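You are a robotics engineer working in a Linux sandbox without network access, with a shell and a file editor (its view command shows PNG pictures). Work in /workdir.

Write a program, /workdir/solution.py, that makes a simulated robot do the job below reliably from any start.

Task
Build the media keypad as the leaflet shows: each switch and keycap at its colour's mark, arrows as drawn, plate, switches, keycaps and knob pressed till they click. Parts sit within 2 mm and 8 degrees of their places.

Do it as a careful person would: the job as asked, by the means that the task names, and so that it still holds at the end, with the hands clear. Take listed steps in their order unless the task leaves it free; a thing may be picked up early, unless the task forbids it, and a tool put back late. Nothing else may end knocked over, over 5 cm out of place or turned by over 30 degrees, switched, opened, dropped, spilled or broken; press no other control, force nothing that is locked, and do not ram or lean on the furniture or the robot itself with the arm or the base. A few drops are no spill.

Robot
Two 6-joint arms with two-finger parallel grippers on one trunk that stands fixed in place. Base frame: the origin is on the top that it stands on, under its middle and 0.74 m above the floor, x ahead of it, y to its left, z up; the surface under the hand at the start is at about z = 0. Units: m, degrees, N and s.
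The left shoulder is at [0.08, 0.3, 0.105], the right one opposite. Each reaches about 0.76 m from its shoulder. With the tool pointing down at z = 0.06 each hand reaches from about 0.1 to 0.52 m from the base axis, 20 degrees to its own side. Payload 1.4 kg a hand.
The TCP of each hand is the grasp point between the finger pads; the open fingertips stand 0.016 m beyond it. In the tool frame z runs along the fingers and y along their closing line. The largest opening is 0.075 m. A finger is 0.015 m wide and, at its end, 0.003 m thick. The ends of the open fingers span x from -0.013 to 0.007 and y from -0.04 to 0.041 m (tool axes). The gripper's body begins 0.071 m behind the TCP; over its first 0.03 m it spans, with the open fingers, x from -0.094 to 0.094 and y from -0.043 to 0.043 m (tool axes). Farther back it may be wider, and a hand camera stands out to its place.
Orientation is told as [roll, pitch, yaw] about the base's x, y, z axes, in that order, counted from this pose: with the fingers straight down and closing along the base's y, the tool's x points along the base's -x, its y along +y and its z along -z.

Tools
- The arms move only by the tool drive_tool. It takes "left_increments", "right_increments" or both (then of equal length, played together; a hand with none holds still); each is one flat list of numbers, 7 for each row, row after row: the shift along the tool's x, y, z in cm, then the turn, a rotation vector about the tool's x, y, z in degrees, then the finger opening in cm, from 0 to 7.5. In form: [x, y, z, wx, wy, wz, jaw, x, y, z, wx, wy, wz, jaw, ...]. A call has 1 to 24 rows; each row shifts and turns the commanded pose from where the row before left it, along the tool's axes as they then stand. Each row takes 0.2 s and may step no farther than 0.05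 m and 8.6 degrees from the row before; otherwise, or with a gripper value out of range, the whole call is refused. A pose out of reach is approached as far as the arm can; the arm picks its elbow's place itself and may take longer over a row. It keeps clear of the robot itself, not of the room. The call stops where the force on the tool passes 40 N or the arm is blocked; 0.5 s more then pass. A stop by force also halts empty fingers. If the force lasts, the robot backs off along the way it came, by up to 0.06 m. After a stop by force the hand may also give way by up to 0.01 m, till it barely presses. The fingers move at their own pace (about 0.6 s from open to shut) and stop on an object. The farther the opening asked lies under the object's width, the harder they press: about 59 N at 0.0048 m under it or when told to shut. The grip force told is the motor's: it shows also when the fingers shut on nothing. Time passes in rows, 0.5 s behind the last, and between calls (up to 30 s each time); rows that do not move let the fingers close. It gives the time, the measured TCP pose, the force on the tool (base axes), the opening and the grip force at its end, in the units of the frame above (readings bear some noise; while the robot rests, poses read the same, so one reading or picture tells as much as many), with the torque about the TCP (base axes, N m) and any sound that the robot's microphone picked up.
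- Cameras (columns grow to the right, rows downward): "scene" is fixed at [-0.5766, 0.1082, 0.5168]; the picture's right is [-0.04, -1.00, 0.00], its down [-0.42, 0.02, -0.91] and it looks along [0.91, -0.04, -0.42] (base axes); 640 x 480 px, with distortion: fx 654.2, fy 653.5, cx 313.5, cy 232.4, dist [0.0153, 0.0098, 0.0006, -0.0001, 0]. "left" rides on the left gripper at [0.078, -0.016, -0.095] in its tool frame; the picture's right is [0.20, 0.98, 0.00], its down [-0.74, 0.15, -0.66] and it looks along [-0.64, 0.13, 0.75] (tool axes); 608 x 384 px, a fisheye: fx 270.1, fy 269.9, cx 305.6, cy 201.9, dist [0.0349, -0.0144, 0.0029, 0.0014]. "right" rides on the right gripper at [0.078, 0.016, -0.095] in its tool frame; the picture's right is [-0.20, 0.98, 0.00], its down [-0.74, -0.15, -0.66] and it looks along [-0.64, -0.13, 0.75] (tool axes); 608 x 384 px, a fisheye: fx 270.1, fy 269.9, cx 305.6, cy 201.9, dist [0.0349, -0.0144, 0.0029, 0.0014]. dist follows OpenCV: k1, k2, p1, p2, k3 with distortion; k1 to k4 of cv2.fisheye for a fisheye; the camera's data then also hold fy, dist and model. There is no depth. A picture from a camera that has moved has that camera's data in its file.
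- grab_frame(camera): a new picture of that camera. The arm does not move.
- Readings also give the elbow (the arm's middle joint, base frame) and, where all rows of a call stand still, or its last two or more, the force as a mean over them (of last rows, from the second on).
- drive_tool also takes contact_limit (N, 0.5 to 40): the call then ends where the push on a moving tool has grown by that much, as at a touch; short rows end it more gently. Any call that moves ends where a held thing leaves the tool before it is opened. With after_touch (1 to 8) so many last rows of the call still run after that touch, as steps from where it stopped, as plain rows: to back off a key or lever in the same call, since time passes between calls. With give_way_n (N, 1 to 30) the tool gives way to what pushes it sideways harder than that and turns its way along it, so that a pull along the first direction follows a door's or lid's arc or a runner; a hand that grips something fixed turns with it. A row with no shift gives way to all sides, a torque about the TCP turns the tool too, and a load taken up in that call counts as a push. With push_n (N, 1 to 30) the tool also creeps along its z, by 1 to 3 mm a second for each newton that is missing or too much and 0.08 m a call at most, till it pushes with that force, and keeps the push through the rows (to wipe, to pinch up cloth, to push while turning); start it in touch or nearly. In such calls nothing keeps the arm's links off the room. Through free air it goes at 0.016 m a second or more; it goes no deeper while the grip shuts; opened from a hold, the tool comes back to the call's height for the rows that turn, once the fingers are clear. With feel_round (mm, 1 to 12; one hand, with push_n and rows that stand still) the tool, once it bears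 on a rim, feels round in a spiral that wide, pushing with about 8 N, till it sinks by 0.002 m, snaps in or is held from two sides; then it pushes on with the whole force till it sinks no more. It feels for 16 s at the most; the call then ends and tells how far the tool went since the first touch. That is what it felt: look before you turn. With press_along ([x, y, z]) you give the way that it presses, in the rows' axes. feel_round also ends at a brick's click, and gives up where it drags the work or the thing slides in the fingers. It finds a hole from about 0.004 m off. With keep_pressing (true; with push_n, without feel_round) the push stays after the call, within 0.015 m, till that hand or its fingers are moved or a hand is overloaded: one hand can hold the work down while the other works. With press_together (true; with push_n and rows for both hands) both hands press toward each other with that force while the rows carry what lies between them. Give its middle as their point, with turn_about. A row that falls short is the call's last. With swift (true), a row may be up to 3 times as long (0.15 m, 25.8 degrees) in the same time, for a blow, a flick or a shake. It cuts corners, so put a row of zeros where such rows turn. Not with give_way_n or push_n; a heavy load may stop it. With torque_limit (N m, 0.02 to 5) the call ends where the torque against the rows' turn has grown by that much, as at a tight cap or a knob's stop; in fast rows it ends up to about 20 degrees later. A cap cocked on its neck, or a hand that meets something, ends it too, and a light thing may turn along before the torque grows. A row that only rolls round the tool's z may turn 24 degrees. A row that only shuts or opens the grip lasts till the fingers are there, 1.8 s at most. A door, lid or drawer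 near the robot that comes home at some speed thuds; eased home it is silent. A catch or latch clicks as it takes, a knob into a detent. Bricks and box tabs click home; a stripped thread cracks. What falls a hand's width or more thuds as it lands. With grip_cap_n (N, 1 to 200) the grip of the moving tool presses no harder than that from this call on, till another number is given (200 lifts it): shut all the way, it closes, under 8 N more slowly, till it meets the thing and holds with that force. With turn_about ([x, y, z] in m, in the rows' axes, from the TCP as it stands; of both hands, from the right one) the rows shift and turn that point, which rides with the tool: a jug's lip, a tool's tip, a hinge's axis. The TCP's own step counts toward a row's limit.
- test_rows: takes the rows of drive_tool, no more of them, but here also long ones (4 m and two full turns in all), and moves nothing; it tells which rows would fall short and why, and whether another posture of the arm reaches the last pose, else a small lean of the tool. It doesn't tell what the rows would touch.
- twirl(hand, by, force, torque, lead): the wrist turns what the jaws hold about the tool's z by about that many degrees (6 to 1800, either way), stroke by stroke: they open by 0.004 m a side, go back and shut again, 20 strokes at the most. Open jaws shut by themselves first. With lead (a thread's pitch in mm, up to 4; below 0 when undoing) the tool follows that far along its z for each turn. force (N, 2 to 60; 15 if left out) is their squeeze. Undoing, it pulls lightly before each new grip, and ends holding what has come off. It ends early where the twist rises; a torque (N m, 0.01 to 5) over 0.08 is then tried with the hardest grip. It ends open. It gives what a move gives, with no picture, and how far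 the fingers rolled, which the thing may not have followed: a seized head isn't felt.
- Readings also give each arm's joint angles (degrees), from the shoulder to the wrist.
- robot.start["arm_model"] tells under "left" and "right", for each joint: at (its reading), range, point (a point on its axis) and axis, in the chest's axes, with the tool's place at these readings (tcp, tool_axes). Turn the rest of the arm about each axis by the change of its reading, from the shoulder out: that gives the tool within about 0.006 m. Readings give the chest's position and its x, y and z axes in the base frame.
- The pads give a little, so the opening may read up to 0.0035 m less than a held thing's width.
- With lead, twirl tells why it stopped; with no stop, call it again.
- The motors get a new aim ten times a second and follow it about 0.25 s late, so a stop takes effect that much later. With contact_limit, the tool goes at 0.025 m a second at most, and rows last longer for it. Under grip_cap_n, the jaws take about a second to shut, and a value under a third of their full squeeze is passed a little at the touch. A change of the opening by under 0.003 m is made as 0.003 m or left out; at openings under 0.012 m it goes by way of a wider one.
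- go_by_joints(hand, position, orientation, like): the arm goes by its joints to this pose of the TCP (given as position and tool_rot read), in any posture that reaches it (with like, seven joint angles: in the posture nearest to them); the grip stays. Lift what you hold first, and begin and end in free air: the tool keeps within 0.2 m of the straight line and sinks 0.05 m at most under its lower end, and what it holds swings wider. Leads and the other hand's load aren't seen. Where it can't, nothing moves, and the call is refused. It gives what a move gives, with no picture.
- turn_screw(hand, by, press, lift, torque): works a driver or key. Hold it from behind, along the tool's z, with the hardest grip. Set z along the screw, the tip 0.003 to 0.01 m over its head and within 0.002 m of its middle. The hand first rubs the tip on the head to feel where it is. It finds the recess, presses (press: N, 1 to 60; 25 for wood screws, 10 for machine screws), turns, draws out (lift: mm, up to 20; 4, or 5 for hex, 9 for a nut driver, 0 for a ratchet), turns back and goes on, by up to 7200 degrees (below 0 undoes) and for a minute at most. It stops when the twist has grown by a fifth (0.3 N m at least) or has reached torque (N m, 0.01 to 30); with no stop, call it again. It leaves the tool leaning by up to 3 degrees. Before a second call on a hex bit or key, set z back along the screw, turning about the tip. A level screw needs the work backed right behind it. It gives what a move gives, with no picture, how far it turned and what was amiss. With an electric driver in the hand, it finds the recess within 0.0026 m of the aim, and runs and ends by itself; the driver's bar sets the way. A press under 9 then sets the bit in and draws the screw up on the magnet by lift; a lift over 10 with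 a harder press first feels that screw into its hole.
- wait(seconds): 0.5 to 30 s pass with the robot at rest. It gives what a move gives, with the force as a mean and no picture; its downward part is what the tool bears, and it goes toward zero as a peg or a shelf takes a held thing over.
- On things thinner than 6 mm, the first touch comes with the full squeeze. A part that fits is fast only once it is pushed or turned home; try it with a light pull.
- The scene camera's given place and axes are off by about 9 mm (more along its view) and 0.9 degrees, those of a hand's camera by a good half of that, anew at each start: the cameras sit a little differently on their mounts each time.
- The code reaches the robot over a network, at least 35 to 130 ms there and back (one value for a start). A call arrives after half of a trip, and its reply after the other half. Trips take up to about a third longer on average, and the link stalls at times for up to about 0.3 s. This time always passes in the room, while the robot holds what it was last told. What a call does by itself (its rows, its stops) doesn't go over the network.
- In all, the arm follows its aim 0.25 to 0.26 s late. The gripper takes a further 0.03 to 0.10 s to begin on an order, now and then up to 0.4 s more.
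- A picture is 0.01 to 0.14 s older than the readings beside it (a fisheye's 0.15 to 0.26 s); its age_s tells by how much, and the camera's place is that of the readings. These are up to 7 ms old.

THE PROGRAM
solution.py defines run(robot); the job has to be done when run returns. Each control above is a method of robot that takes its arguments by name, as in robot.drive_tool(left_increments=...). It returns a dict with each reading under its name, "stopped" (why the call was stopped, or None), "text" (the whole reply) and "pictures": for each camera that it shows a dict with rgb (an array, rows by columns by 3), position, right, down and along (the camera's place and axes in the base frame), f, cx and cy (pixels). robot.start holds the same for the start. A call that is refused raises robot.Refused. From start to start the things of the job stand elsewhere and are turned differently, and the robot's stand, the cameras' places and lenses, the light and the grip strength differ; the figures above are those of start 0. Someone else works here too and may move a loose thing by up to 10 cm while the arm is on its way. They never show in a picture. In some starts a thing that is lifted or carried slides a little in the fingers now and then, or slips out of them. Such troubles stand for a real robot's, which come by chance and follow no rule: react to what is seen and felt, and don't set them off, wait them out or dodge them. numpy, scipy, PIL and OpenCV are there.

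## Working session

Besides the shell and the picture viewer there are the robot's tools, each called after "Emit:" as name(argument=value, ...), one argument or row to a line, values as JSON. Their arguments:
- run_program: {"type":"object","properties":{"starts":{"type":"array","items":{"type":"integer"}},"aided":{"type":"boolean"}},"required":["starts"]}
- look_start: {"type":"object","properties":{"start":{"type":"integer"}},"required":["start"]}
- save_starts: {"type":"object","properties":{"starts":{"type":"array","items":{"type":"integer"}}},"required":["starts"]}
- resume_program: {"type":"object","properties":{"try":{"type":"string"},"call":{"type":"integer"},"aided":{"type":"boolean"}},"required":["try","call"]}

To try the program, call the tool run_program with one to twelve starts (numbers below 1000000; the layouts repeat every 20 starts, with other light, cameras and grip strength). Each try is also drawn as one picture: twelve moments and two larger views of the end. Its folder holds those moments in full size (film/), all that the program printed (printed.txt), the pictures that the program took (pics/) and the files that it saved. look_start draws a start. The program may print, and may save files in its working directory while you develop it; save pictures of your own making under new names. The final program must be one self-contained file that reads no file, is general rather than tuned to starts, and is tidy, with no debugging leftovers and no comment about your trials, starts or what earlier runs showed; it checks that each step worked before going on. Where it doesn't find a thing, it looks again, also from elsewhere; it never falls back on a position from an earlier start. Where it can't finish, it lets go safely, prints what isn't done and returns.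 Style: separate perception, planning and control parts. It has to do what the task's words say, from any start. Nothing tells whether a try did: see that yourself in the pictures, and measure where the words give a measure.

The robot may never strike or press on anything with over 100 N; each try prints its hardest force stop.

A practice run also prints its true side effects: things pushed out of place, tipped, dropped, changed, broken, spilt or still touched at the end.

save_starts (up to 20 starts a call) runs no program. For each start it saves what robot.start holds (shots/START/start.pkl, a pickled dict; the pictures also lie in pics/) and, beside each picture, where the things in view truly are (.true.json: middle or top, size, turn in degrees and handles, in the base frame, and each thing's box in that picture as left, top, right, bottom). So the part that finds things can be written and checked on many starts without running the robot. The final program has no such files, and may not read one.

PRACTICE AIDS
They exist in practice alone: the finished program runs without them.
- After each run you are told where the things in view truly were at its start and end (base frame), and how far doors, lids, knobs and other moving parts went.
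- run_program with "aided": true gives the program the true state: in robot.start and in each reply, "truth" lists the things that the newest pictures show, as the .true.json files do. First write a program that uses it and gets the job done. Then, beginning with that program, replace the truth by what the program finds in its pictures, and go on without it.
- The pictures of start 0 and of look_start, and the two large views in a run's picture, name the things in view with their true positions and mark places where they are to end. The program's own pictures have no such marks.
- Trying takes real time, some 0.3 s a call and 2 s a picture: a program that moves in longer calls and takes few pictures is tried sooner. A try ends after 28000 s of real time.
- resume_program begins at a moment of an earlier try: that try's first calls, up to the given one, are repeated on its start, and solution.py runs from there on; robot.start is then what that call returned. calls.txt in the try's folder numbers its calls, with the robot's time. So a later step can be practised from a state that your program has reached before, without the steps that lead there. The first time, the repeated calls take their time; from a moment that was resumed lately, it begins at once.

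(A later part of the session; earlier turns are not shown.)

```bash
cd /workdir; ls; ls src dev runs; wc -l src/* dev/*.py
```

```text
dev
pics
runs
shots
solution.py
src
start0
truth.py
v
dev:
G.pkl
base0.py
base1.py
build.py
c1.py
c2.py
c3.py
c4.py
cal.pkl
crop.py
dbg.py
e1.py
e2.py
e3.py
e4.py
e5.py
e6.py
e7.py
f1.py
f2.py
f3.py
f4.py
f5.py
f6.py
f7.py
fing.pkl
fing_fit.pkl
fing_fit2.pkl
fit0.py
g1.py
geo.py
hooks.py
k1.py
kin.py
load.py
m1.pkl
m1.py
m2.py
mont.py
obs.pkl
parse.py
replay.py
t1.py
t2.py
t3.py
tune.py
vw.py

runs:
002_start14
003_start14
004_start10
004_start14
004_start5
005_start14
006_start13
006_start18
007_start14
008_start10
008_start18
008_start7
009_start21
009_start23
009_start25
009_start28
009_start33
009_start34

src:
a_geometry.py
b_shapes.py
c_view.py
d_belief.py
h_control.py
  167 src/a_geometry.py
  139 src/b_shapes.py
  191 src/c_view.py
  178 src/d_belief.py
   61 src/h_control.py
   41 dev/base0.py
   39 dev/base1.py
    5 dev/build.py
   19 dev/c1.py
   21 dev/c2.py
   28 dev/c3.py
   41 dev/c4.py
    8 dev/crop.py
   23 dev/dbg.py
   31 dev/e1.py
   28 dev/e2.py
   27 dev/e3.py
   34 dev/e4.py
   30 dev/e5.py
   36 dev/e6.py
    6 dev/e7.py
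   13 dev/f1.py
   22 dev/f2.py
   14 dev/f3.py
   11 dev/f4.py
   14 dev/f5.py
   60 dev/f6.py
   60 dev/f7.py
   73 dev/fit0.py
   13 dev/g1.py
   46 dev/geo.py
   33 dev/hooks.py
   11 dev/k1.py
   36 dev/kin.py
    3 dev/load.py
   14 dev/m1.py
   47 dev/m2.py
   15 dev/mont.py
   12 dev/parse.py
   58 dev/replay.py
    8 dev/t1.py
    7 dev/t2.py
   10 dev/t3.py
   49 dev/tune.py
   11 dev/vw.py
 1793 total
```

```bash
cd /workdir; cat src/a_geometry.py src/b_shapes.py
```

```text
"""Builds the media keypad: board, plate, five switches, five keycaps and the knob.

Lengths are in mm and angles in degrees unless said otherwise. A pose is a 4x4 matrix.
A twist is a shift and a rotation vector (rad) about a frame's own origin, in its parent's axes.
"""
import itertools

import cv2
import numpy as np
from scipy.linalg import block_diag
from scipy.spatial import ConvexHull
from scipy.spatial.transform import Rotation

# ======================================================================================
# Geometry
# ======================================================================================

DEG = np.pi / 180
X, Y, Z = np.eye(3)


def spin(vector):
    """Rotation matrix of a rotation vector (rad)."""
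    return cv2.Rodrigues(np.array(vector, float))[0]


def spin_about(axis, angles):
    """Rotation matrices about the axis of that number, for one angle (rad) or a stack of them."""
    cross = np.cross(np.eye(3), np.eye(3)[axis])
    angles = np.asarray(angles)[..., None, None]
    return np.eye(3) + np.sin(angles) * cross + (1 - np.cos(angles)) * cross @ cross


def spin_vector(rotation):
    return Rotation.from_matrix(rotation).as_rotvec()


def pose(position=(0, 0, 0), rotation=None):
    matrix = np.eye(4)
    matrix[:3, 3] = position
    if rotation is not None:
        matrix[:3, :3] = rotation
    return matrix


def turn(axis, degrees):
    return pose(rotation=spin(axis * degrees * DEG))


def shift(x=0.0, y=0.0, z=0.0):
    return pose((x, y, z))


def inverse(frame):
    return pose(-frame[:3, :3].T @ frame[:3, 3], frame[:3, :3].T)


def apply(frame, points):
    """Points in the parent of one frame, or of each of a stack of frames."""
    if frame.ndim == 2:
        return np.asarray(points, float) @ frame[:3, :3].T + frame[:3, 3]
    return points @ frame[:, :3, :3].transpose(0, 2, 1) + frame[:, None, :3, 3]


def moved(frame, twist):
    return pose(frame[:3, 3] + twist[:3], spin(twist[3:]) @ frame[:3, :3])


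def twist_between(start, end):
    return np.r_[end[:3, 3] - start[:3, 3], spin_vector(end[:3, :3] @ start[:3, :3].T)]


def gap(start, end):
    """Distance and angle between two poses."""
    twist = twist_between(start, end)
    return np.linalg.norm(twist[:3]), np.linalg.norm(twist[3:]) / DEG


def carried_twist(lever):
    """Matrix that takes a body's twist to the twist of a frame at that lever from its origin."""
    matrix = np.eye(6)
    matrix[:3, 3:] = np.cross(np.eye(3), lever).T
    return matrix


def twist_axes(rotation):
    return np.kron(np.eye(2), rotation)


def unit(vectors):
    return vectors / (np.linalg.norm(vectors, axis=-1, keepdims=True) + 1e-12)


def spread(shifts, turns):
    """Covariance of a twist from its standard deviations in mm and degrees."""
    return np.diag(np.r_[np.ones(3) * shifts, np.ones(3) * turns * DEG] ** 2)


class Solid:
    """A convex body of one tone, with convex holes through it. With no step its edges are not looked for."""

    def __init__(self, tone, vertices, holes=(), step=1.5):
        self.tone = tone
        self.vertices = np.array(vertices, float)
        self.holes = [Solid(tone, hole, step=min(step, 2.5)) for hole in holes]
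        self.centre = self.vertices.mean(0)
        self.radius = np.linalg.norm(self.vertices - self.centre, axis=1).max()
        hull = ConvexHull(self.vertices)
        self.planes = hull.equations[np.unique(hull.equations.round(4), axis=0, return_index=True)[1]]
        edges = [np.delete(hull.simplices[face], corner)
                 for face, neighbours in enumerate(hull.neighbors)
                 for corner, other in enumerate(neighbours)
                 if other > face and hull.equations[face, :3] @ hull.equations[other, :3] < 0.9999]
        self.samples = self._sample(np.array(edges), step)

    def _sample(self, edges, step):
        """Points along the edges, as the edge's two vertices, the share of the way and the count."""
        lengths = np.linalg.norm(self.vertices[edges[:, 1]] - self.vertices[edges[:, 0]], axis=1)
        counts = (np.maximum(1, np.round(lengths / (step or 1))) * (lengths > 0.3) * bool(step)).astype(int)
        shares = np.array([(k + 0.5) / n for n in counts for k in range(n)])
        return (*np.repeat(edges, counts, axis=0).T, shares, np.repeat(counts, counts))

    def edge_points(self):
        """Points on all edges, and the piece of edge that each stands for."""
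        first, second, shares, counts = self.samples
        along = self.vertices[second] - self.vertices[first]
        own = (self.vertices[first] + shares[:, None] * along, along / counts[:, None])
        return [np.vstack(part) for part in zip(own, *(hole.edge_points() for hole in self.holes))]

    def _span(self, eye, rays):
        slope = rays @ self.planes[:, :3].T
        slope[slope == 0] = 1e-12
        reach = -(self.planes[:, :3] @ eye + self.planes[:, 3]) / slope
        return np.where(slope < 0, reach, 0).max(1), np.where(slope > 0, reach, np.inf).min(1)

    def depth(self, eye, rays):
        """How far each ray goes till it meets the solid; infinite where it misses."""
        depth = np.full(len(rays), np.inf)
        offset = self.centre - eye
        near = np.flatnonzero(offset @ offset - (rays @ offset) ** 2 < self.radius ** 2)
        if len(near):
            enter, leave = self._span(eye, rays[near])
            for hole in self.holes:
                start, end = hole._span(eye, rays[near])
                enter = np.where((start <= enter + 1e-4) & (enter < end), end + 1e-4, enter)
            depth[near] = np.where(enter < leave, enter, np.inf)
        return depth


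def ring(radius, z, x=0.0, y=0.0, sides=16):
    angles = np.arange(sides) * 2 * np.pi / sides
    radius = radius / np.cos(np.pi / sides) ** (2 / 3)
    return np.c_[x + radius * np.cos(angles), y + radius * np.sin(angles), np.full(sides, z)]


def rectangle(half_x, half_y, z, x=0.0, y=0.0, corner=0.0):
    """Outline of a level rectangle with rounded corners."""
    angles = np.array([0, 45, 90]) * DEG if corner else np.zeros(1)
    quarter = np.c_[half_x + corner * (np.cos(angles) - 1), half_y + corner * (np.sin(angles) - 1)]
    outline = np.vstack([quarter * signs for signs in itertools.product((1, -1), repeat=2)])
    return np.c_[outline + (x, y), np.full(len(outline), z)]


def prism(outline, height):
    return np.vstack([outline, outline + height * Z])


# ======================================================================================
# The parts and the robot, as known beforehand
# ======================================================================================
# The keypad's x points toward the knob and the colour marks lie at -y. Each part's origin
# is the middle of its lowest face when it stands as it will in the keypad.

COLOURS = ("red", "yellow", "green", "blue", "purple")
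KEY_X = dict(zip(COLOURS, (-64, -41, -18, 5, 28)))
KNOB_X = 58
PINS = ((-81, 15), (-81, -15), (81, 0))
G = dict(cl=87.4, cw=22.6, cb=3, ct=12, cr=15.3, nr=3.7, nz=15.4, pr=2.2, pz=21.8, ptr=0.8, pt=24, rl=72, ry=15.6, rw=3.5, cc=1.5, bl=88, bw=23.95, bt=1.4, bc=3, bh=2.88, bk=2.27, eh=6, ez=6.6, sr=3, sz=19, pth=5.1, win0=7.3, mz=0.03, pl=89, pw=26, pc=3.5, win=7.17, ph=2.92, mw=6.96, mh=2.95, my=-19, n0=34, n1=46, ny=15, por=1.9, poz=3, lo0=6.6, lo1=6.97, loc=0.94, fz=7.56, fl=7.68, fc=0, ft=1.09, h0=7.66, h1=6.58, hc=1.84, hz=13.95, st=2.63, stc=0, stz=17.98, k0=9.03, k1=7.71, kc0=2.23, kc1=1.95, kz=10.93, dot=3.1, sq=2.85, t0=-2.18, t1=3.28, th=4.25, d0=-4.04, d1=-0.29, d2=0.23, d3=4.04, dh=2.88, kr=10.66, kh=14.9, kt=10.4, kth=14.4)


def bore(radius, height, x, y=0):
    return prism(ring(radius, 0, x, y, 12), height)


def case_shape():
    solids = [Solid("black", prism(rectangle(G['cl'], G['cw'], G['cb'], corner=G['cc']), G['ct'] - G['cb']), step=4)]
    solids += [Solid("black", prism(rectangle(G['rl'], G['rw'], G['ct'], y=y), G['cr'] - G['ct']), step=8) for y in (-G['ry'], G['ry'])]
    solids.append(Solid("black", prism(rectangle(88, 23.5, 0), 4), step=None))
    for x, y in PINS:
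        solids.append(Solid("brass", prism(ring(G['nr'], G['ct'], x, y, 12), G['nz'] - G['ct'])))
        solids.append(Solid("brass", np.vstack([ring(G['pr'], G['nz'], x, y, 12), ring(G['pr'], G['pz'], x, y, 12), ring(G['ptr'], G['pt'], x, y, 12)])))
    return solids


def board_shape():
    holes = [bore(G['bh'], G['bt'], *pin) for pin in PINS] + [bore(G['bk'], G['bt'], x) for x in KEY_X.values()]
    return [Solid("board", prism(rectangle(G['bl'], G['bw'], 0, corner=G['bc']), G['bt']), holes, step=4),
            Solid("steel", prism(rectangle(G['eh'], G['eh'], G['bt'], KNOB_X), G['ez'] - G['bt']), step=None),
            Solid("steel", prism(ring(G['sr'], G['ez'], KNOB_X, 0, 12), G['sz'] - G['ez'])),
            Solid("steel", prism(rectangle(4.5, 3.7, G['bt'], 40, 20.5), 3.2), step=None)]


def plate_shape():
    low = 5 - G['pth']
    holes = [prism(ring(G['ph'], low, *pin, 12), G['pth']) for pin in PINS]
    holes += [np.vstack([rectangle(G['win0'], G['win0'], low, x), rectangle(G['win'], G['win'], 5, x)]) for x in (*KEY_X.values(), KNOB_X)]
    holes.append(prism(rectangle((G['n1'] - G['n0']) / 2, 6, low, (G['n1'] + G['n0']) / 2, G['ny'] + 6), G['pth']))
    marks = [Solid(colour, prism(rectangle(G['mw'], G['mh'], 5, x, G['my']), G['mz']), step=3) for colour, x in KEY_X.items()]
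    return [Solid("white", prism(rectangle(G['pl'], G['pw'], low, corner=G['pc']), G['pth']), holes, step=4), *marks]


def taper(low_half, low_z, high_half, high_z, corner):
    return np.vstack([rectangle(low_half, low_half, low_z, corner=corner), rectangle(high_half, high_half, high_z, corner=corner)])


def switch_shape(colour):
    return [Solid("black", prism(ring(G['por'], 0, sides=8), G['poz'])),
            Solid("black", taper(G['lo0'], G['poz'], G['lo1'], G['fz'], G['loc'])),
            Solid(colour, taper(G['fl'], G['fz'], G['fl'], G['fz'] + G['ft'], G['fc'])),
            Solid(colour, taper(G['h0'], G['fz'] + G['ft'], G['h1'], G['hz'], G['hc'])),
            Solid("white", taper(G['st'], G['hz'], G['st'], G['stz'], G['stc']), step=1.2)]


def keycap_shape(colour):
    top = G['kz']

    def arrow(back, tip, half):
        return np.array([(back, -half, top), (back, half, top), (tip, 0, top)])

    double = [arrow(G['d0'], G['d1'], G['dh']), arrow(G['d2'], G['d3'], G['dh'])]
    signs = {"red": [ring(G['dot'], top, sides=12)], "yellow": [part * (-1, 1, 1) for part in double],
             "green": [arrow(G['t0'], G['t1'], G['th'])], "blue": double, "purple": [rectangle(G['sq'], G['sq'], top)]}
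    body = np.vstack([rectangle(G['k0'], G['k0'], 0, corner=G['kc0']), rectangle(G['k1'], G['k1'], top, corner=G['kc1'])])
    return [Solid(colour, body), *(Solid("white", prism(sign, 0.05), step=1.2) for sign in signs[colour])]


def knob_shape():
    return [Solid("black", np.vstack([ring(G['kr'], 0, sides=24), ring(G['kr'], G['kth'], sides=24), ring(G['kt'], G['kh'], sides=24)]), step=2.5)]


# One finger in the tool's frame, with its pad at y = 0: its cross sections from tip to root.
TIP_X, TIP_Z = 1.5, 15.5
FINGER = ([(6.9, 0, TIP_Z), (6.9, 2.8, TIP_Z), (-3.9, 0, TIP_Z), (-3.9, 2.8, TIP_Z), (-15.7, 0, 2.6)],
          [(7.05, 0.86, -11.7), (7.05, 7.5, -11.7), (-28.7, 0.86, -11.7), (-28.7, 4, -11.7)],
          [(7, 3.4, -53.9), (7, 25.2, -53.9), (-66.3, 3.4, -53.9), (-66.3, 8, -53.9)],
          [(7, 4.4, -78.4), (7, 25, -78.4), (-86, 4.4, -78.4), (-86, 12, -78.4)])


def fingers_shape(opening):
    return [Solid("finger", (np.array(low + high) + opening / 2 * Y) * (1, side, 1), step=3)
            for side in (1, -1) for low, high in zip(FINGER, FINGER[1:])]


class Chain:
    """The links of one arm: swivel, shoulder, elbow, wrist pitch, wrist yaw and roll."""

    LOW = np.array([-148, -88, 2, -88, 2, -118.0])
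    HIGH = np.array([173, 118, 175, 88, 178, 118.0])
    SHOULDER = np.array([20, 0, 105.0])
    UPPER, FORE, BEND, WRIST = 264.0, 252.25, 13.77, 74.5
    TOOL = np.array([44, 0, 165.9])

    def __init__(self, side):
        self.sign = 1 if side == "right" else -1
        self.foot = np.array([60, -self.sign * 300.0, 0])

    def tool(self, joints):
        """The tool's pose for one set of joint angles or a stack of them."""
        swivel, shoulder, elbow, pitch, yaw, roll = np.moveaxis(joints, -1, 0) * DEG
        slopes = (shoulder, shoulder + elbow - self.BEND * DEG, shoulder + elbow + pitch)
        links = tuple(zip((self.UPPER, self.FORE, self.WRIST), slopes))
        out = self.SHOULDER[0] + sum(length * np.sin(slope) for length, slope in links)
        up = self.SHOULDER[2] + sum(length * np.cos(slope) for length, slope in links)
        wrist = self.foot + np.stack([out * np.cos(swivel), self.sign * out * np.sin(swivel), up], -1)
        axes = (spin_about(2, self.sign * swivel) @ spin_about(1, slopes[2])
                @ spin_about(0, self.sign * (yaw - np.pi / 2)) @ spin_about(2, self.sign * roll))
        tools = np.tile(np.eye(4), (*np.shape(swivel), 1, 1))
        tools[..., :3, :3], tools[..., :3, 3] = axes, wrist + axes @ self.TOOL
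        return tools

    def joints(self, tools):
        """Joint angles for one tool pose or a stack of them; NaN where out of reach."""
        axes = tools[..., :3, :3]
        wrist = tools[..., :3, 3] - axes @ self.TOOL - self.foot
        swivel = np.arctan2(wrist[..., 1], wrist[..., 0])
        cos, sin = np.cos(swivel)[..., None], np.sin(swivel)[..., None]
        ahead = cos * axes[..., 0, :] + sin * axes[..., 1, :]
        aside = cos * axes[..., 1, :] - sin * axes[..., 0, :]
        slope = np.arctan2(ahead[..., 2], axes[..., 2, 2]) % (2 * np.pi)
        out = np.hypot(wrist[..., 0], wrist[..., 1]) - self.SHOULDER[0] - self.WRIST * np.sin(slope)
        up = wrist[..., 2] - self.SHOULDER[2] - self.WRIST * np.cos(slope)
        fold = (out ** 2 + up ** 2 - self.UPPER ** 2 - self.FORE ** 2) / (2 * self.UPPER * self.FORE)
        fold = np.arccos(np.where(np.abs(fold) < 1, fold, np.nan))
        shoulder = np.arctan2(out, up) - np.arctan2(self.FORE * np.sin(fold), self.UPPER + self.FORE * np.cos(fold))
        elbow = fold + self.BEND * DEG
        yaw = np.pi / 2 - self.sign * np.arcsin(aside[..., 2].clip(-1, 1))
        roll = self.sign * np.arctan2(aside[..., 0], aside[..., 1])
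        return np.stack([self.sign * swivel, shoulder, elbow, slope - shoulder - elbow, yaw, roll], -1) / DEG

    def margin(self, tools):
        """Degrees left to the nearest joint limit or to a stretched elbow."""
        joints = self.joints(tools)
        low = np.maximum(self.LOW, (-180, -180, self.BEND + 12, -180, 0, -180))
        return np.nan_to_num(np.minimum(joints - low, self.HIGH - joints).min(-1), nan=-90)
```

```bash
cd /workdir; cat src/c_view.py src/d_belief.py src/h_control.py
```

```text
# ======================================================================================
# Perception: pictures and the fitting of shapes to them
# ======================================================================================

HUES = {"red": (1.0, 0.16, 0.14), "yellow": (1.0, 0.72, 0.05), "green": (0.2, 1.0, 0.35),
        "blue": (0.15, 0.42, 1.0), "purple": (0.6, 0.22, 1.0), "board": (0.2, 1.0, 0.45),
        "brass": (1.0, 0.7, 0.1)}
CHROMA = {tone: unit(np.array(rgb) - np.mean(rgb)) for tone, rgb in HUES.items()}
TONES = [*HUES, "white", "black", "steel", "finger", None]
NOTHING = TONES.index(None)


def contrast(inner, outer):
    """Weights on red, green and blue that give more on the inner tone than on the outer one."""
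    grey = np.full(3, 0.58)
    if inner in CHROMA or outer in CHROMA:
        weights = CHROMA.get(inner, 0) - CHROMA.get(outer, 0)
        return unit(weights + 0.7 * grey * ((inner == "white") - (outer == "white")))
    rank = {"black": 0, "finger": 1, None: 2, "steel": 2, "white": 3}
    return grey * np.sign(rank[inner] - rank[outer])


CONTRAST = np.array([[contrast(inner, outer) for outer in TONES] for inner in TONES])


class View:
    """A picture of a hand's fisheye camera, down to the row where the gripper's body begins."""

    def __init__(self, picture):
        self.rgb = picture["rgb"].astype(np.float32)
        self.focal = np.array([picture["f"], picture["fy"]])
        self.centre = np.array([picture["cx"], picture["cy"]])
        self.lens = np.r_[np.array(picture["dist"])[::-1], 1.0]
        self.size = np.array([self.rgb.shape[1], self.centre[1] + 0.38 * self.focal[1]])

    def project(self, points):
        radius = np.hypot(points[..., 0], points[..., 1]) + 1e-12
        angle = np.arctan2(radius, points[..., 2])
        scale = angle * np.polyval(self.lens, angle ** 2) / radius
        return points[..., :2] * scale[..., None] * self.focal + self.centre

    def rays(self, pixels):
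        flat = (np.asarray(pixels, float) - self.centre) / self.focal
        bent = np.linalg.norm(flat, axis=-1, keepdims=True) + 1e-12
        angle = bent
        for _ in range(6):
            angle = bent / np.polyval(self.lens, angle ** 2)
        return np.concatenate([flat * np.sin(angle) / bent, np.cos(angle)], -1)

    def shows(self, pixels, margin=4):
        within = np.linalg.norm((pixels - self.centre) / self.focal, axis=-1) < 1.08
        return within & ((pixels > margin) & (pixels < self.size - 1 - margin)).all(-1)

    def sample(self, pixels, image=None):
        pixels = pixels.astype(np.float32)
        image = self.rgb if image is None else image
        return cv2.remap(image, pixels[..., 0], pixels[..., 1], cv2.INTER_CUBIC)


def cast(scene, rays):
    """Follows rays from the camera into a scene of (solids, pose). Gives depth, tone and entry."""
    depth = np.full(len(rays), np.inf)
    tone = np.full(len(rays), NOTHING)
    entry = np.full(len(rays), -1)
    for index, (solids, frame) in enumerate(scene):
        eye, local = inverse(frame)[:3, 3], rays @ frame[:3, :3]
        for solid in solids:
            found = solid.depth(eye, local)
            nearer = found < depth
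            depth[nearer], tone[nearer], entry[nearer] = found[nearer], TONES.index(solid.tone), index
    return depth, tone, entry


class Outline:
    """The points of a shape at which a picture should show a clean step from one tone to another."""

    CLEAR = 1.8

    def __init__(self, view, solids, frame, others=()):
        self.view = view
        parts = [solid.edge_points() for solid in solids]
        points, pieces = (np.vstack(part) for part in zip(*parts))
        own = np.concatenate([np.full(len(p), TONES.index(s.tone)) for s, (p, _) in zip(solids, parts)])
        seen = apply(frame, points)
        across = unit(np.cross(seen, pieces @ frame[:3, :3].T))
        scene = [(solids, frame), *others]
        index = np.flatnonzero(view.shows(view.project(seen)))

        def tones(reach):
            return [cast(scene, unit(unit(seen[index]) + side * reach * across[index]))[1] for side in (-1, 1)]

        low, high = tones(2e-5)
        step = (low != high) & ((low == own[index]) | (high == own[index]))
        index, low, high = index[step], low[step], high[step]
        wide_low, wide_high = tones(self.CLEAR / view.focal[0])
        clean = (wide_low == low) & (wide_high == high) & CONTRAST[low, high].any(1)
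        self.index, self.low, self.high = index[clean], low[clean], high[clean]
        self.points, self.pieces = points[self.index], pieces[self.index]
        self.weights = CONTRAST[self.high, self.low]

    def __len__(self):
        return len(self.points)

    def place(self, frame):
        """Pixels, their normals toward the second tone, lengths, and movement per twist of the shape."""
        seen = apply(frame, self.points)
        pieces = self.pieces @ frame[:3, :3].T
        pixels = self.view.project(seen)
        slopes = np.stack([self.view.project(seen + 0.01 * axis) - pixels for axis in (X, Y, Z)], -1) / 0.01
        along = np.einsum("nij,nj->ni", slopes, pieces)
        normals = unit(along)[:, ::-1] * (-1, 1)
        pull = np.einsum("ni,nij->nj", normals, slopes)
        jacobian = np.c_[pull, np.cross(seen - frame[:3, 3], pull)]
        return pixels, normals, np.linalg.norm(along, axis=1), jacobian

    def search(self, pixels, normals, reach):
        """Looks along each normal for the step. Gives its offset in pixels and its strength."""
        offsets = np.arange(-reach - 1.25, reach + 1.26, 0.25)
        line = pixels[:, None] + offsets[:, None] * normals[:, None]
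        aside = 0.7 * normals[:, None, ::-1] * (-1, 1)
        colours = sum(self.view.sample(line + k * aside) for k in (-1, 0, 1)) / 3
        profile = np.einsum("nsc,nc->ns", colours, self.weights)
        steps, offsets = profile[:, 6:] - profile[:, :-6], offsets[3:-3]
        before, here, after = steps[:, :-4], steps[:, 2:-2], steps[:, 4:]
        peaks = np.where((here >= before) & (here >= after), here, 0)
        best = np.argmax(np.sqrt(peaks.clip(0)) * np.exp(-0.5 * (offsets[2:-2] / (0.8 * reach)) ** 2), 1)
        before, here, after, strength = (a[np.arange(len(best)), best] for a in (before, here, after, peaks))
        fine = 0.25 * (after - before) / np.maximum(2 * here - before - after, 1e-6)
        return offsets[2:-2][best] + fine.clip(-0.5, 0.5), strength.clip(0)


class Fit:
    """A shape's pose in a camera's frame, fitted to the picture from a guess with a covariance."""

    def __init__(self, view, solids, guess, covariance, others=(), start=None, reaches=(4, 3, 2, 1.5, 1.5)):
        self.pose = guess if start is None else start
        self.information, self.gradient = np.zeros((6, 6)), np.zeros(6)
        self.support = self.length = 0.0
        prior = np.linalg.inv(covariance + spread(1e-3, 1e-3))
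        for stage, reach in enumerate(reaches):
            if stage in (0, 2):
                self.outline = Outline(view, solids, self.pose, others)
            if len(self.outline) < 6:
                self.support = self.length = 0.0
                return
            self._step(reach, prior, twist_between(guess, self.pose))

    def _step(self, reach, prior, drift):
        pixels, normals, lengths, jacobian = self.outline.place(self.pose)
        offsets, strength = self.outline.search(pixels, normals, reach)
        lengths = lengths.clip(0, 5)
        trust = lengths / 3 / (0.15 ** 2 + (3.0 / (strength + 1e-3)) ** 2) * (strength > 5)
        twist = np.zeros(6)
        for scale in np.geomspace(reach, reach / 4, 5):
            weights = trust / (1 + ((offsets - jacobian @ twist) / scale) ** 2) ** 2 * min(1, 2.25 / reach ** 2)
            self.information = jacobian.T @ (weights[:, None] * jacobian)
            twist = np.linalg.solve(self.information + prior, jacobian.T @ (weights * offsets) - prior @ drift)
        self.misses = offsets - jacobian @ twist
        self.gradient = jacobian.T @ (weights * self.misses)
        self.agrees = (np.abs(self.misses) < 0.7) & (strength > 6)
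        self.length = lengths.sum()
        self.support = lengths[self.agrees].sum() / self.length
        self.pose = moved(self.pose, twist)


SCATTER = np.vstack([np.zeros(6), np.random.default_rng(0).standard_normal((1499, 6))])


def hunt(view, solids, guess, covariance, others=()):
    """Coarse to fine search for the pose, within a covariance, whose outline meets the most steps."""
    outline = Outline(view, solids, guess, others)
    if len(outline) < 6:
        return guess
    _, normals, _, jacobian = outline.place(guess)
    root = np.linalg.cholesky(covariance + spread(1e-3, 1e-3))
    width = np.sqrt(((jacobian @ root) ** 2).sum(1).mean())
    few = slice(None, None, 1 + len(outline) // 90)
    while width > 1.0:
        reach = max(1.2, 0.25 * width)
        image = cv2.GaussianBlur(view.rgb, (0, 0), 0.6 * reach)
        twists = 1.3 * SCATTER @ root.T
        levers = outline.points[few] @ guess[:3, :3].T
        pixels = view.project(guess[:3, 3] + levers + twists[:, None, :3] + np.cross(twists[:, None, 3:], levers))
        across = reach * normals[few]
        steps = ((view.sample(pixels + across, image) - view.sample(pixels - across, image)) * outline.weights[few]).sum(-1)
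        scores = (steps / (np.abs(steps) + 15) * view.shows(pixels)).mean(1) - 0.002 * (SCATTER ** 2).sum(1)
        guess = moved(guess, twists[scores.argmax()])
        root, width = 0.35 * root, 0.35 * width
    return guess


# ======================================================================================
# Perception: what is believed about the arms and the parts
# ======================================================================================

POINTING_DOWN = np.diag([-1.0, 1.0, -1.0])


def read_pose(reply, side):
    axes = Rotation.from_euler("xyz", reply[side + "_tool_rot"], degrees=True).as_matrix()
    return pose(np.array(reply[side + "_position"]) * 1000, axes @ POINTING_DOWN)


class Belief:
    """One Kalman filter over the arms' errors and the parts' poses. Each member owns a block of it."""

    def __init__(self):
        self.members = []
        self.covariance = np.zeros((0, 0))

    def join(self, member, covariance):
        size = len(self.covariance)
        member.block = np.arange(size, size + len(covariance))
        self.members.append(member)
        self.covariance = np.pad(self.covariance, (0, len(covariance)))
        self.loosen(member.block, covariance)

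    def blank(self):
        return np.zeros((6, len(self.covariance)))

    def loosen(self, block, covariance):
        self.covariance[np.ix_(block, block)] += covariance

    def replace(self, block, jacobian, covariance):
        """Makes a block a linear function of the whole state, plus noise."""
        change = np.eye(len(self.covariance))
        change[block] = jacobian
        self.covariance = change @ self.covariance @ change.T
        self.loosen(block, covariance)

    def doubt(self, jacobian):
        return jacobian @ self.covariance @ jacobian.T

    def learn(self, jacobian, information, gradient):
        """Takes in a measurement of jacobian @ state, given as information and information @ miss."""
        gain = self.covariance @ jacobian.T @ np.linalg.inv(np.eye(len(jacobian)) + information @ self.doubt(jacobian))
        change = gain @ gradient
        self.covariance = self.covariance - gain @ information @ jacobian @ self.covariance
        self.covariance = (self.covariance + self.covariance.T) / 2
        for member in self.members:
            member.correct(change[member.block])


class Hand:
    """Where a hand and its camera truly are, given what the motors read.

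    Its state is an offset and a gain for each joint, the play of the swivel, the twist of the
    arm's foot, a wobble for what these leave unexplained near the present posture, and the
    camera's seat on the tool.
    """

    USUAL = np.array([0, 40, 90, 55, 90, 0.0])
    WOBBLE = spread(0.5, 0.15)
    PLAY = 0.15

    def __init__(self, belief, side, start):
        self.belief, self.side, self.chain = belief, side, Chain(side)
        self.reading = read_pose(start, side)
        self.opening = start[side + "_grip_width"] * 1000
        self.fingers = fingers_shape(self.opening)
        picture = start["pictures"][side]
        axes = Rotation.from_matrix(np.array([picture[key] for key in ("right", "down", "along")]).T)
        self.seat = inverse(self.reading) @ pose(np.array(picture["position"]) * 1000, axes.as_matrix())
        self.errors = np.r_[np.zeros(12), self.PLAY, np.zeros(6)]
        self.wobble = np.zeros(6)
        self.slack = 0.0
        joint_doubt = np.diag(np.r_[1, 0.5, 0.5, 2, 2, 2, np.full(6, 0.004), 0.02] ** 2)
        belief.join(self, block_diag(joint_doubt, spread((7, 7, 3), 0.6), self.WOBBLE, spread(5, 0.35)))
        self.wobble_block, self.seat_block = self.block[19:25], self.block[25:]

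    def correct(self, change):
        self.errors += change[:19]
        self.wobble += change[19:25]
        self.seat = moved(self.seat, change[25:])

    def read(self, reply):
        before, self.reading = self.reading, read_pose(reply, self.side)
        opening = reply[self.side + "_grip_width"] * 1000
        if abs(opening - self.opening) > 0.15:
            self.opening, self.fingers = opening, fingers_shape(opening)
        distance, angle = gap(before, self.reading)
        if distance > 0.25 or angle > 0.15:
            swivel = self.chain.joints(self.reading)[0] - self.chain.joints(before)[0]
            self.slack = np.clip(self.slack - swivel / self.PLAY, -1, 1)
            keep = np.exp(-0.03 - distance / 200 - angle / 60)
            self.wobble *= keep
            fade = self.belief.blank()
            fade[:, self.wobble_block] = keep * np.eye(6)
            self.belief.replace(self.wobble_block, fade, (1 - keep ** 2) * self.WOBBLE)

    def _foot_error(self, errors):
        return moved(pose(self.chain.foot), errors[13:]) @ pose(-self.chain.foot)

    def _true_pose(self, joints, errors):
        joints = joints + errors[:6] + errors[6:12] * (joints - self.USUAL)
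        joints[0] += errors[12] * self.slack
        return moved(self._foot_error(errors) @ self.chain.tool(joints), self.wobble)

    @property
    def pose(self):
        return self._true_pose(self.chain.joints(self.reading), self.errors)

    @property
    def camera(self):
        return self.pose @ self.seat

    def joints_for(self, tools):
        """What the joints should read for the tool to be truly at a pose."""
        joints = self.chain.joints(inverse(self._foot_error(self.errors)) @ tools)
        return self.USUAL + (joints - self.errors[:6] - self.USUAL) / (1 + self.errors[6:12])

    def jacobian(self):
        """The tool's twist per change of the state."""
        joints, here, jacobian = self.chain.joints(self.reading), self.pose, self.belief.blank()
        for index, nudge in zip(self.block, 1e-4 * np.eye(19)):
            jacobian[:, index] = twist_between(here, self._true_pose(joints, self.errors + nudge)) / 1e-4
        jacobian[:, self.wobble_block] = np.eye(6)
        return jacobian

    def riding(self, frame, block):
        """Pose and Jacobian in the room of a frame that rides on the tool."""
        tool = self.pose
        jacobian = carried_twist(tool[:3, :3] @ frame[:3, 3]) @ self.jacobian()
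        jacobian[:, block] = twist_axes(tool[:3, :3])
        return tool @ frame, jacobian


def relative(base, other):
    """Pose and Jacobian of one frame in another, from those of both in the room."""
    (base_pose, base_jacobian), (other_pose, other_jacobian) = base, other
    difference = other_jacobian - carried_twist(other_pose[:3, 3] - base_pose[:3, 3]) @ base_jacobian
    return inverse(base_pose) @ other_pose, twist_axes(base_pose[:3, :3].T) @ difference


class Part:
    """A part of the keypad. Its frame is told in the room, or in the tool of the hand that holds it."""

    def __init__(self, belief, name, solids):
        self.belief, self.name, self.solids = belief, name, solids
        self.frame = self.holder = None
        belief.join(self, np.zeros((6, 6)))

    def correct(self, change):
        if self.frame is not None:
            self.frame = moved(self.frame, change)

    @property
    def pose(self):
        return self.holder.pose @ self.frame if self.holder else self.frame

    def located(self):
        if self.holder:
            return self.holder.riding(self.frame, self.block)
        jacobian = self.belief.blank()
        jacobian[:, self.block] = np.eye(6)
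        return self.frame, jacobian

    def put(self, frame, covariance):
        self.frame, self.holder = frame, None
        self.belief.replace(self.block, self.belief.blank(), covariance)

    def pass_to(self, hand, covariance):
        """Tells the part in another hand's frame, or in the room's."""
        place = self.located()
        self.frame, jacobian = relative((hand.pose, hand.jacobian()), place) if hand else place
        self.holder = hand
        self.belief.replace(self.block, jacobian, covariance)


# ======================================================================================
# Control
# ======================================================================================


class Arm(Hand):
    """Moves one arm. Goals are true poses; the aim is the pose that the motors were last told."""

    def __init__(self, robot, belief, side):
        super().__init__(belief, side, robot.start)
        self.robot = robot
        self.aim = self.reading.copy()
        self.jaws = 75.0
        self.reply = robot.start
        self.heard = []

    @property
    def joints(self):
        return self.chain.joints(self.reading)

    def _take(self, reply):
        self.reply = reply
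        self.read(reply)
        note_reply(self, reply)
        self.heard += [line for line in reply["text"].lower().splitlines() if "click" in line]

    def drive(self, aims, **options):
        """One row for each aim. Tells whether all rows ran."""
        rows = []
        for aim in aims:
            step, self.aim = inverse(self.aim) @ aim, aim
            rows.append([*step[:3, 3] / 10, *spin_vector(step[:3, :3]) / DEG, self.jaws / 10])
        for first in range(0, len(rows), 24):
            increments = {self.side + "_increments": np.ravel(rows[first:first + 24]).tolist()}
            self._take(self.robot.drive_tool(**increments, **options))
            if self.reply["stopped"] or "out of reach" in self.reply["text"]:
                self.aim = self.reading.copy()
                return False
        return True

    def sweep(self, waypoints, step=40.0):
        """Aims for rows that lead through these joint readings."""
        aims, start = [], self.chain.joints(self.aim)
        for end in waypoints:
            tools = self.chain.tool(np.linspace(start, end, 21))
            distance, angle = np.max([gap(*pair) for pair in zip(tools, tools[1:])], axis=0) * 20
            count = int(max(distance / step, angle / 7.5)) + 1
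            aims += list(self.chain.tool(np.linspace(start, end, count + 1)[1:]))
            start = end
        return aims

    def set_jaws(self, opening, **options):
        self.jaws = float(np.clip(opening, 0, 75))
        self.drive([self.aim], **options)

    def picture(self):
        reply = self.robot.grab_frame(camera=self.side)
        note_picture(self, reply)
        return View(reply["pictures"][self.side])
```

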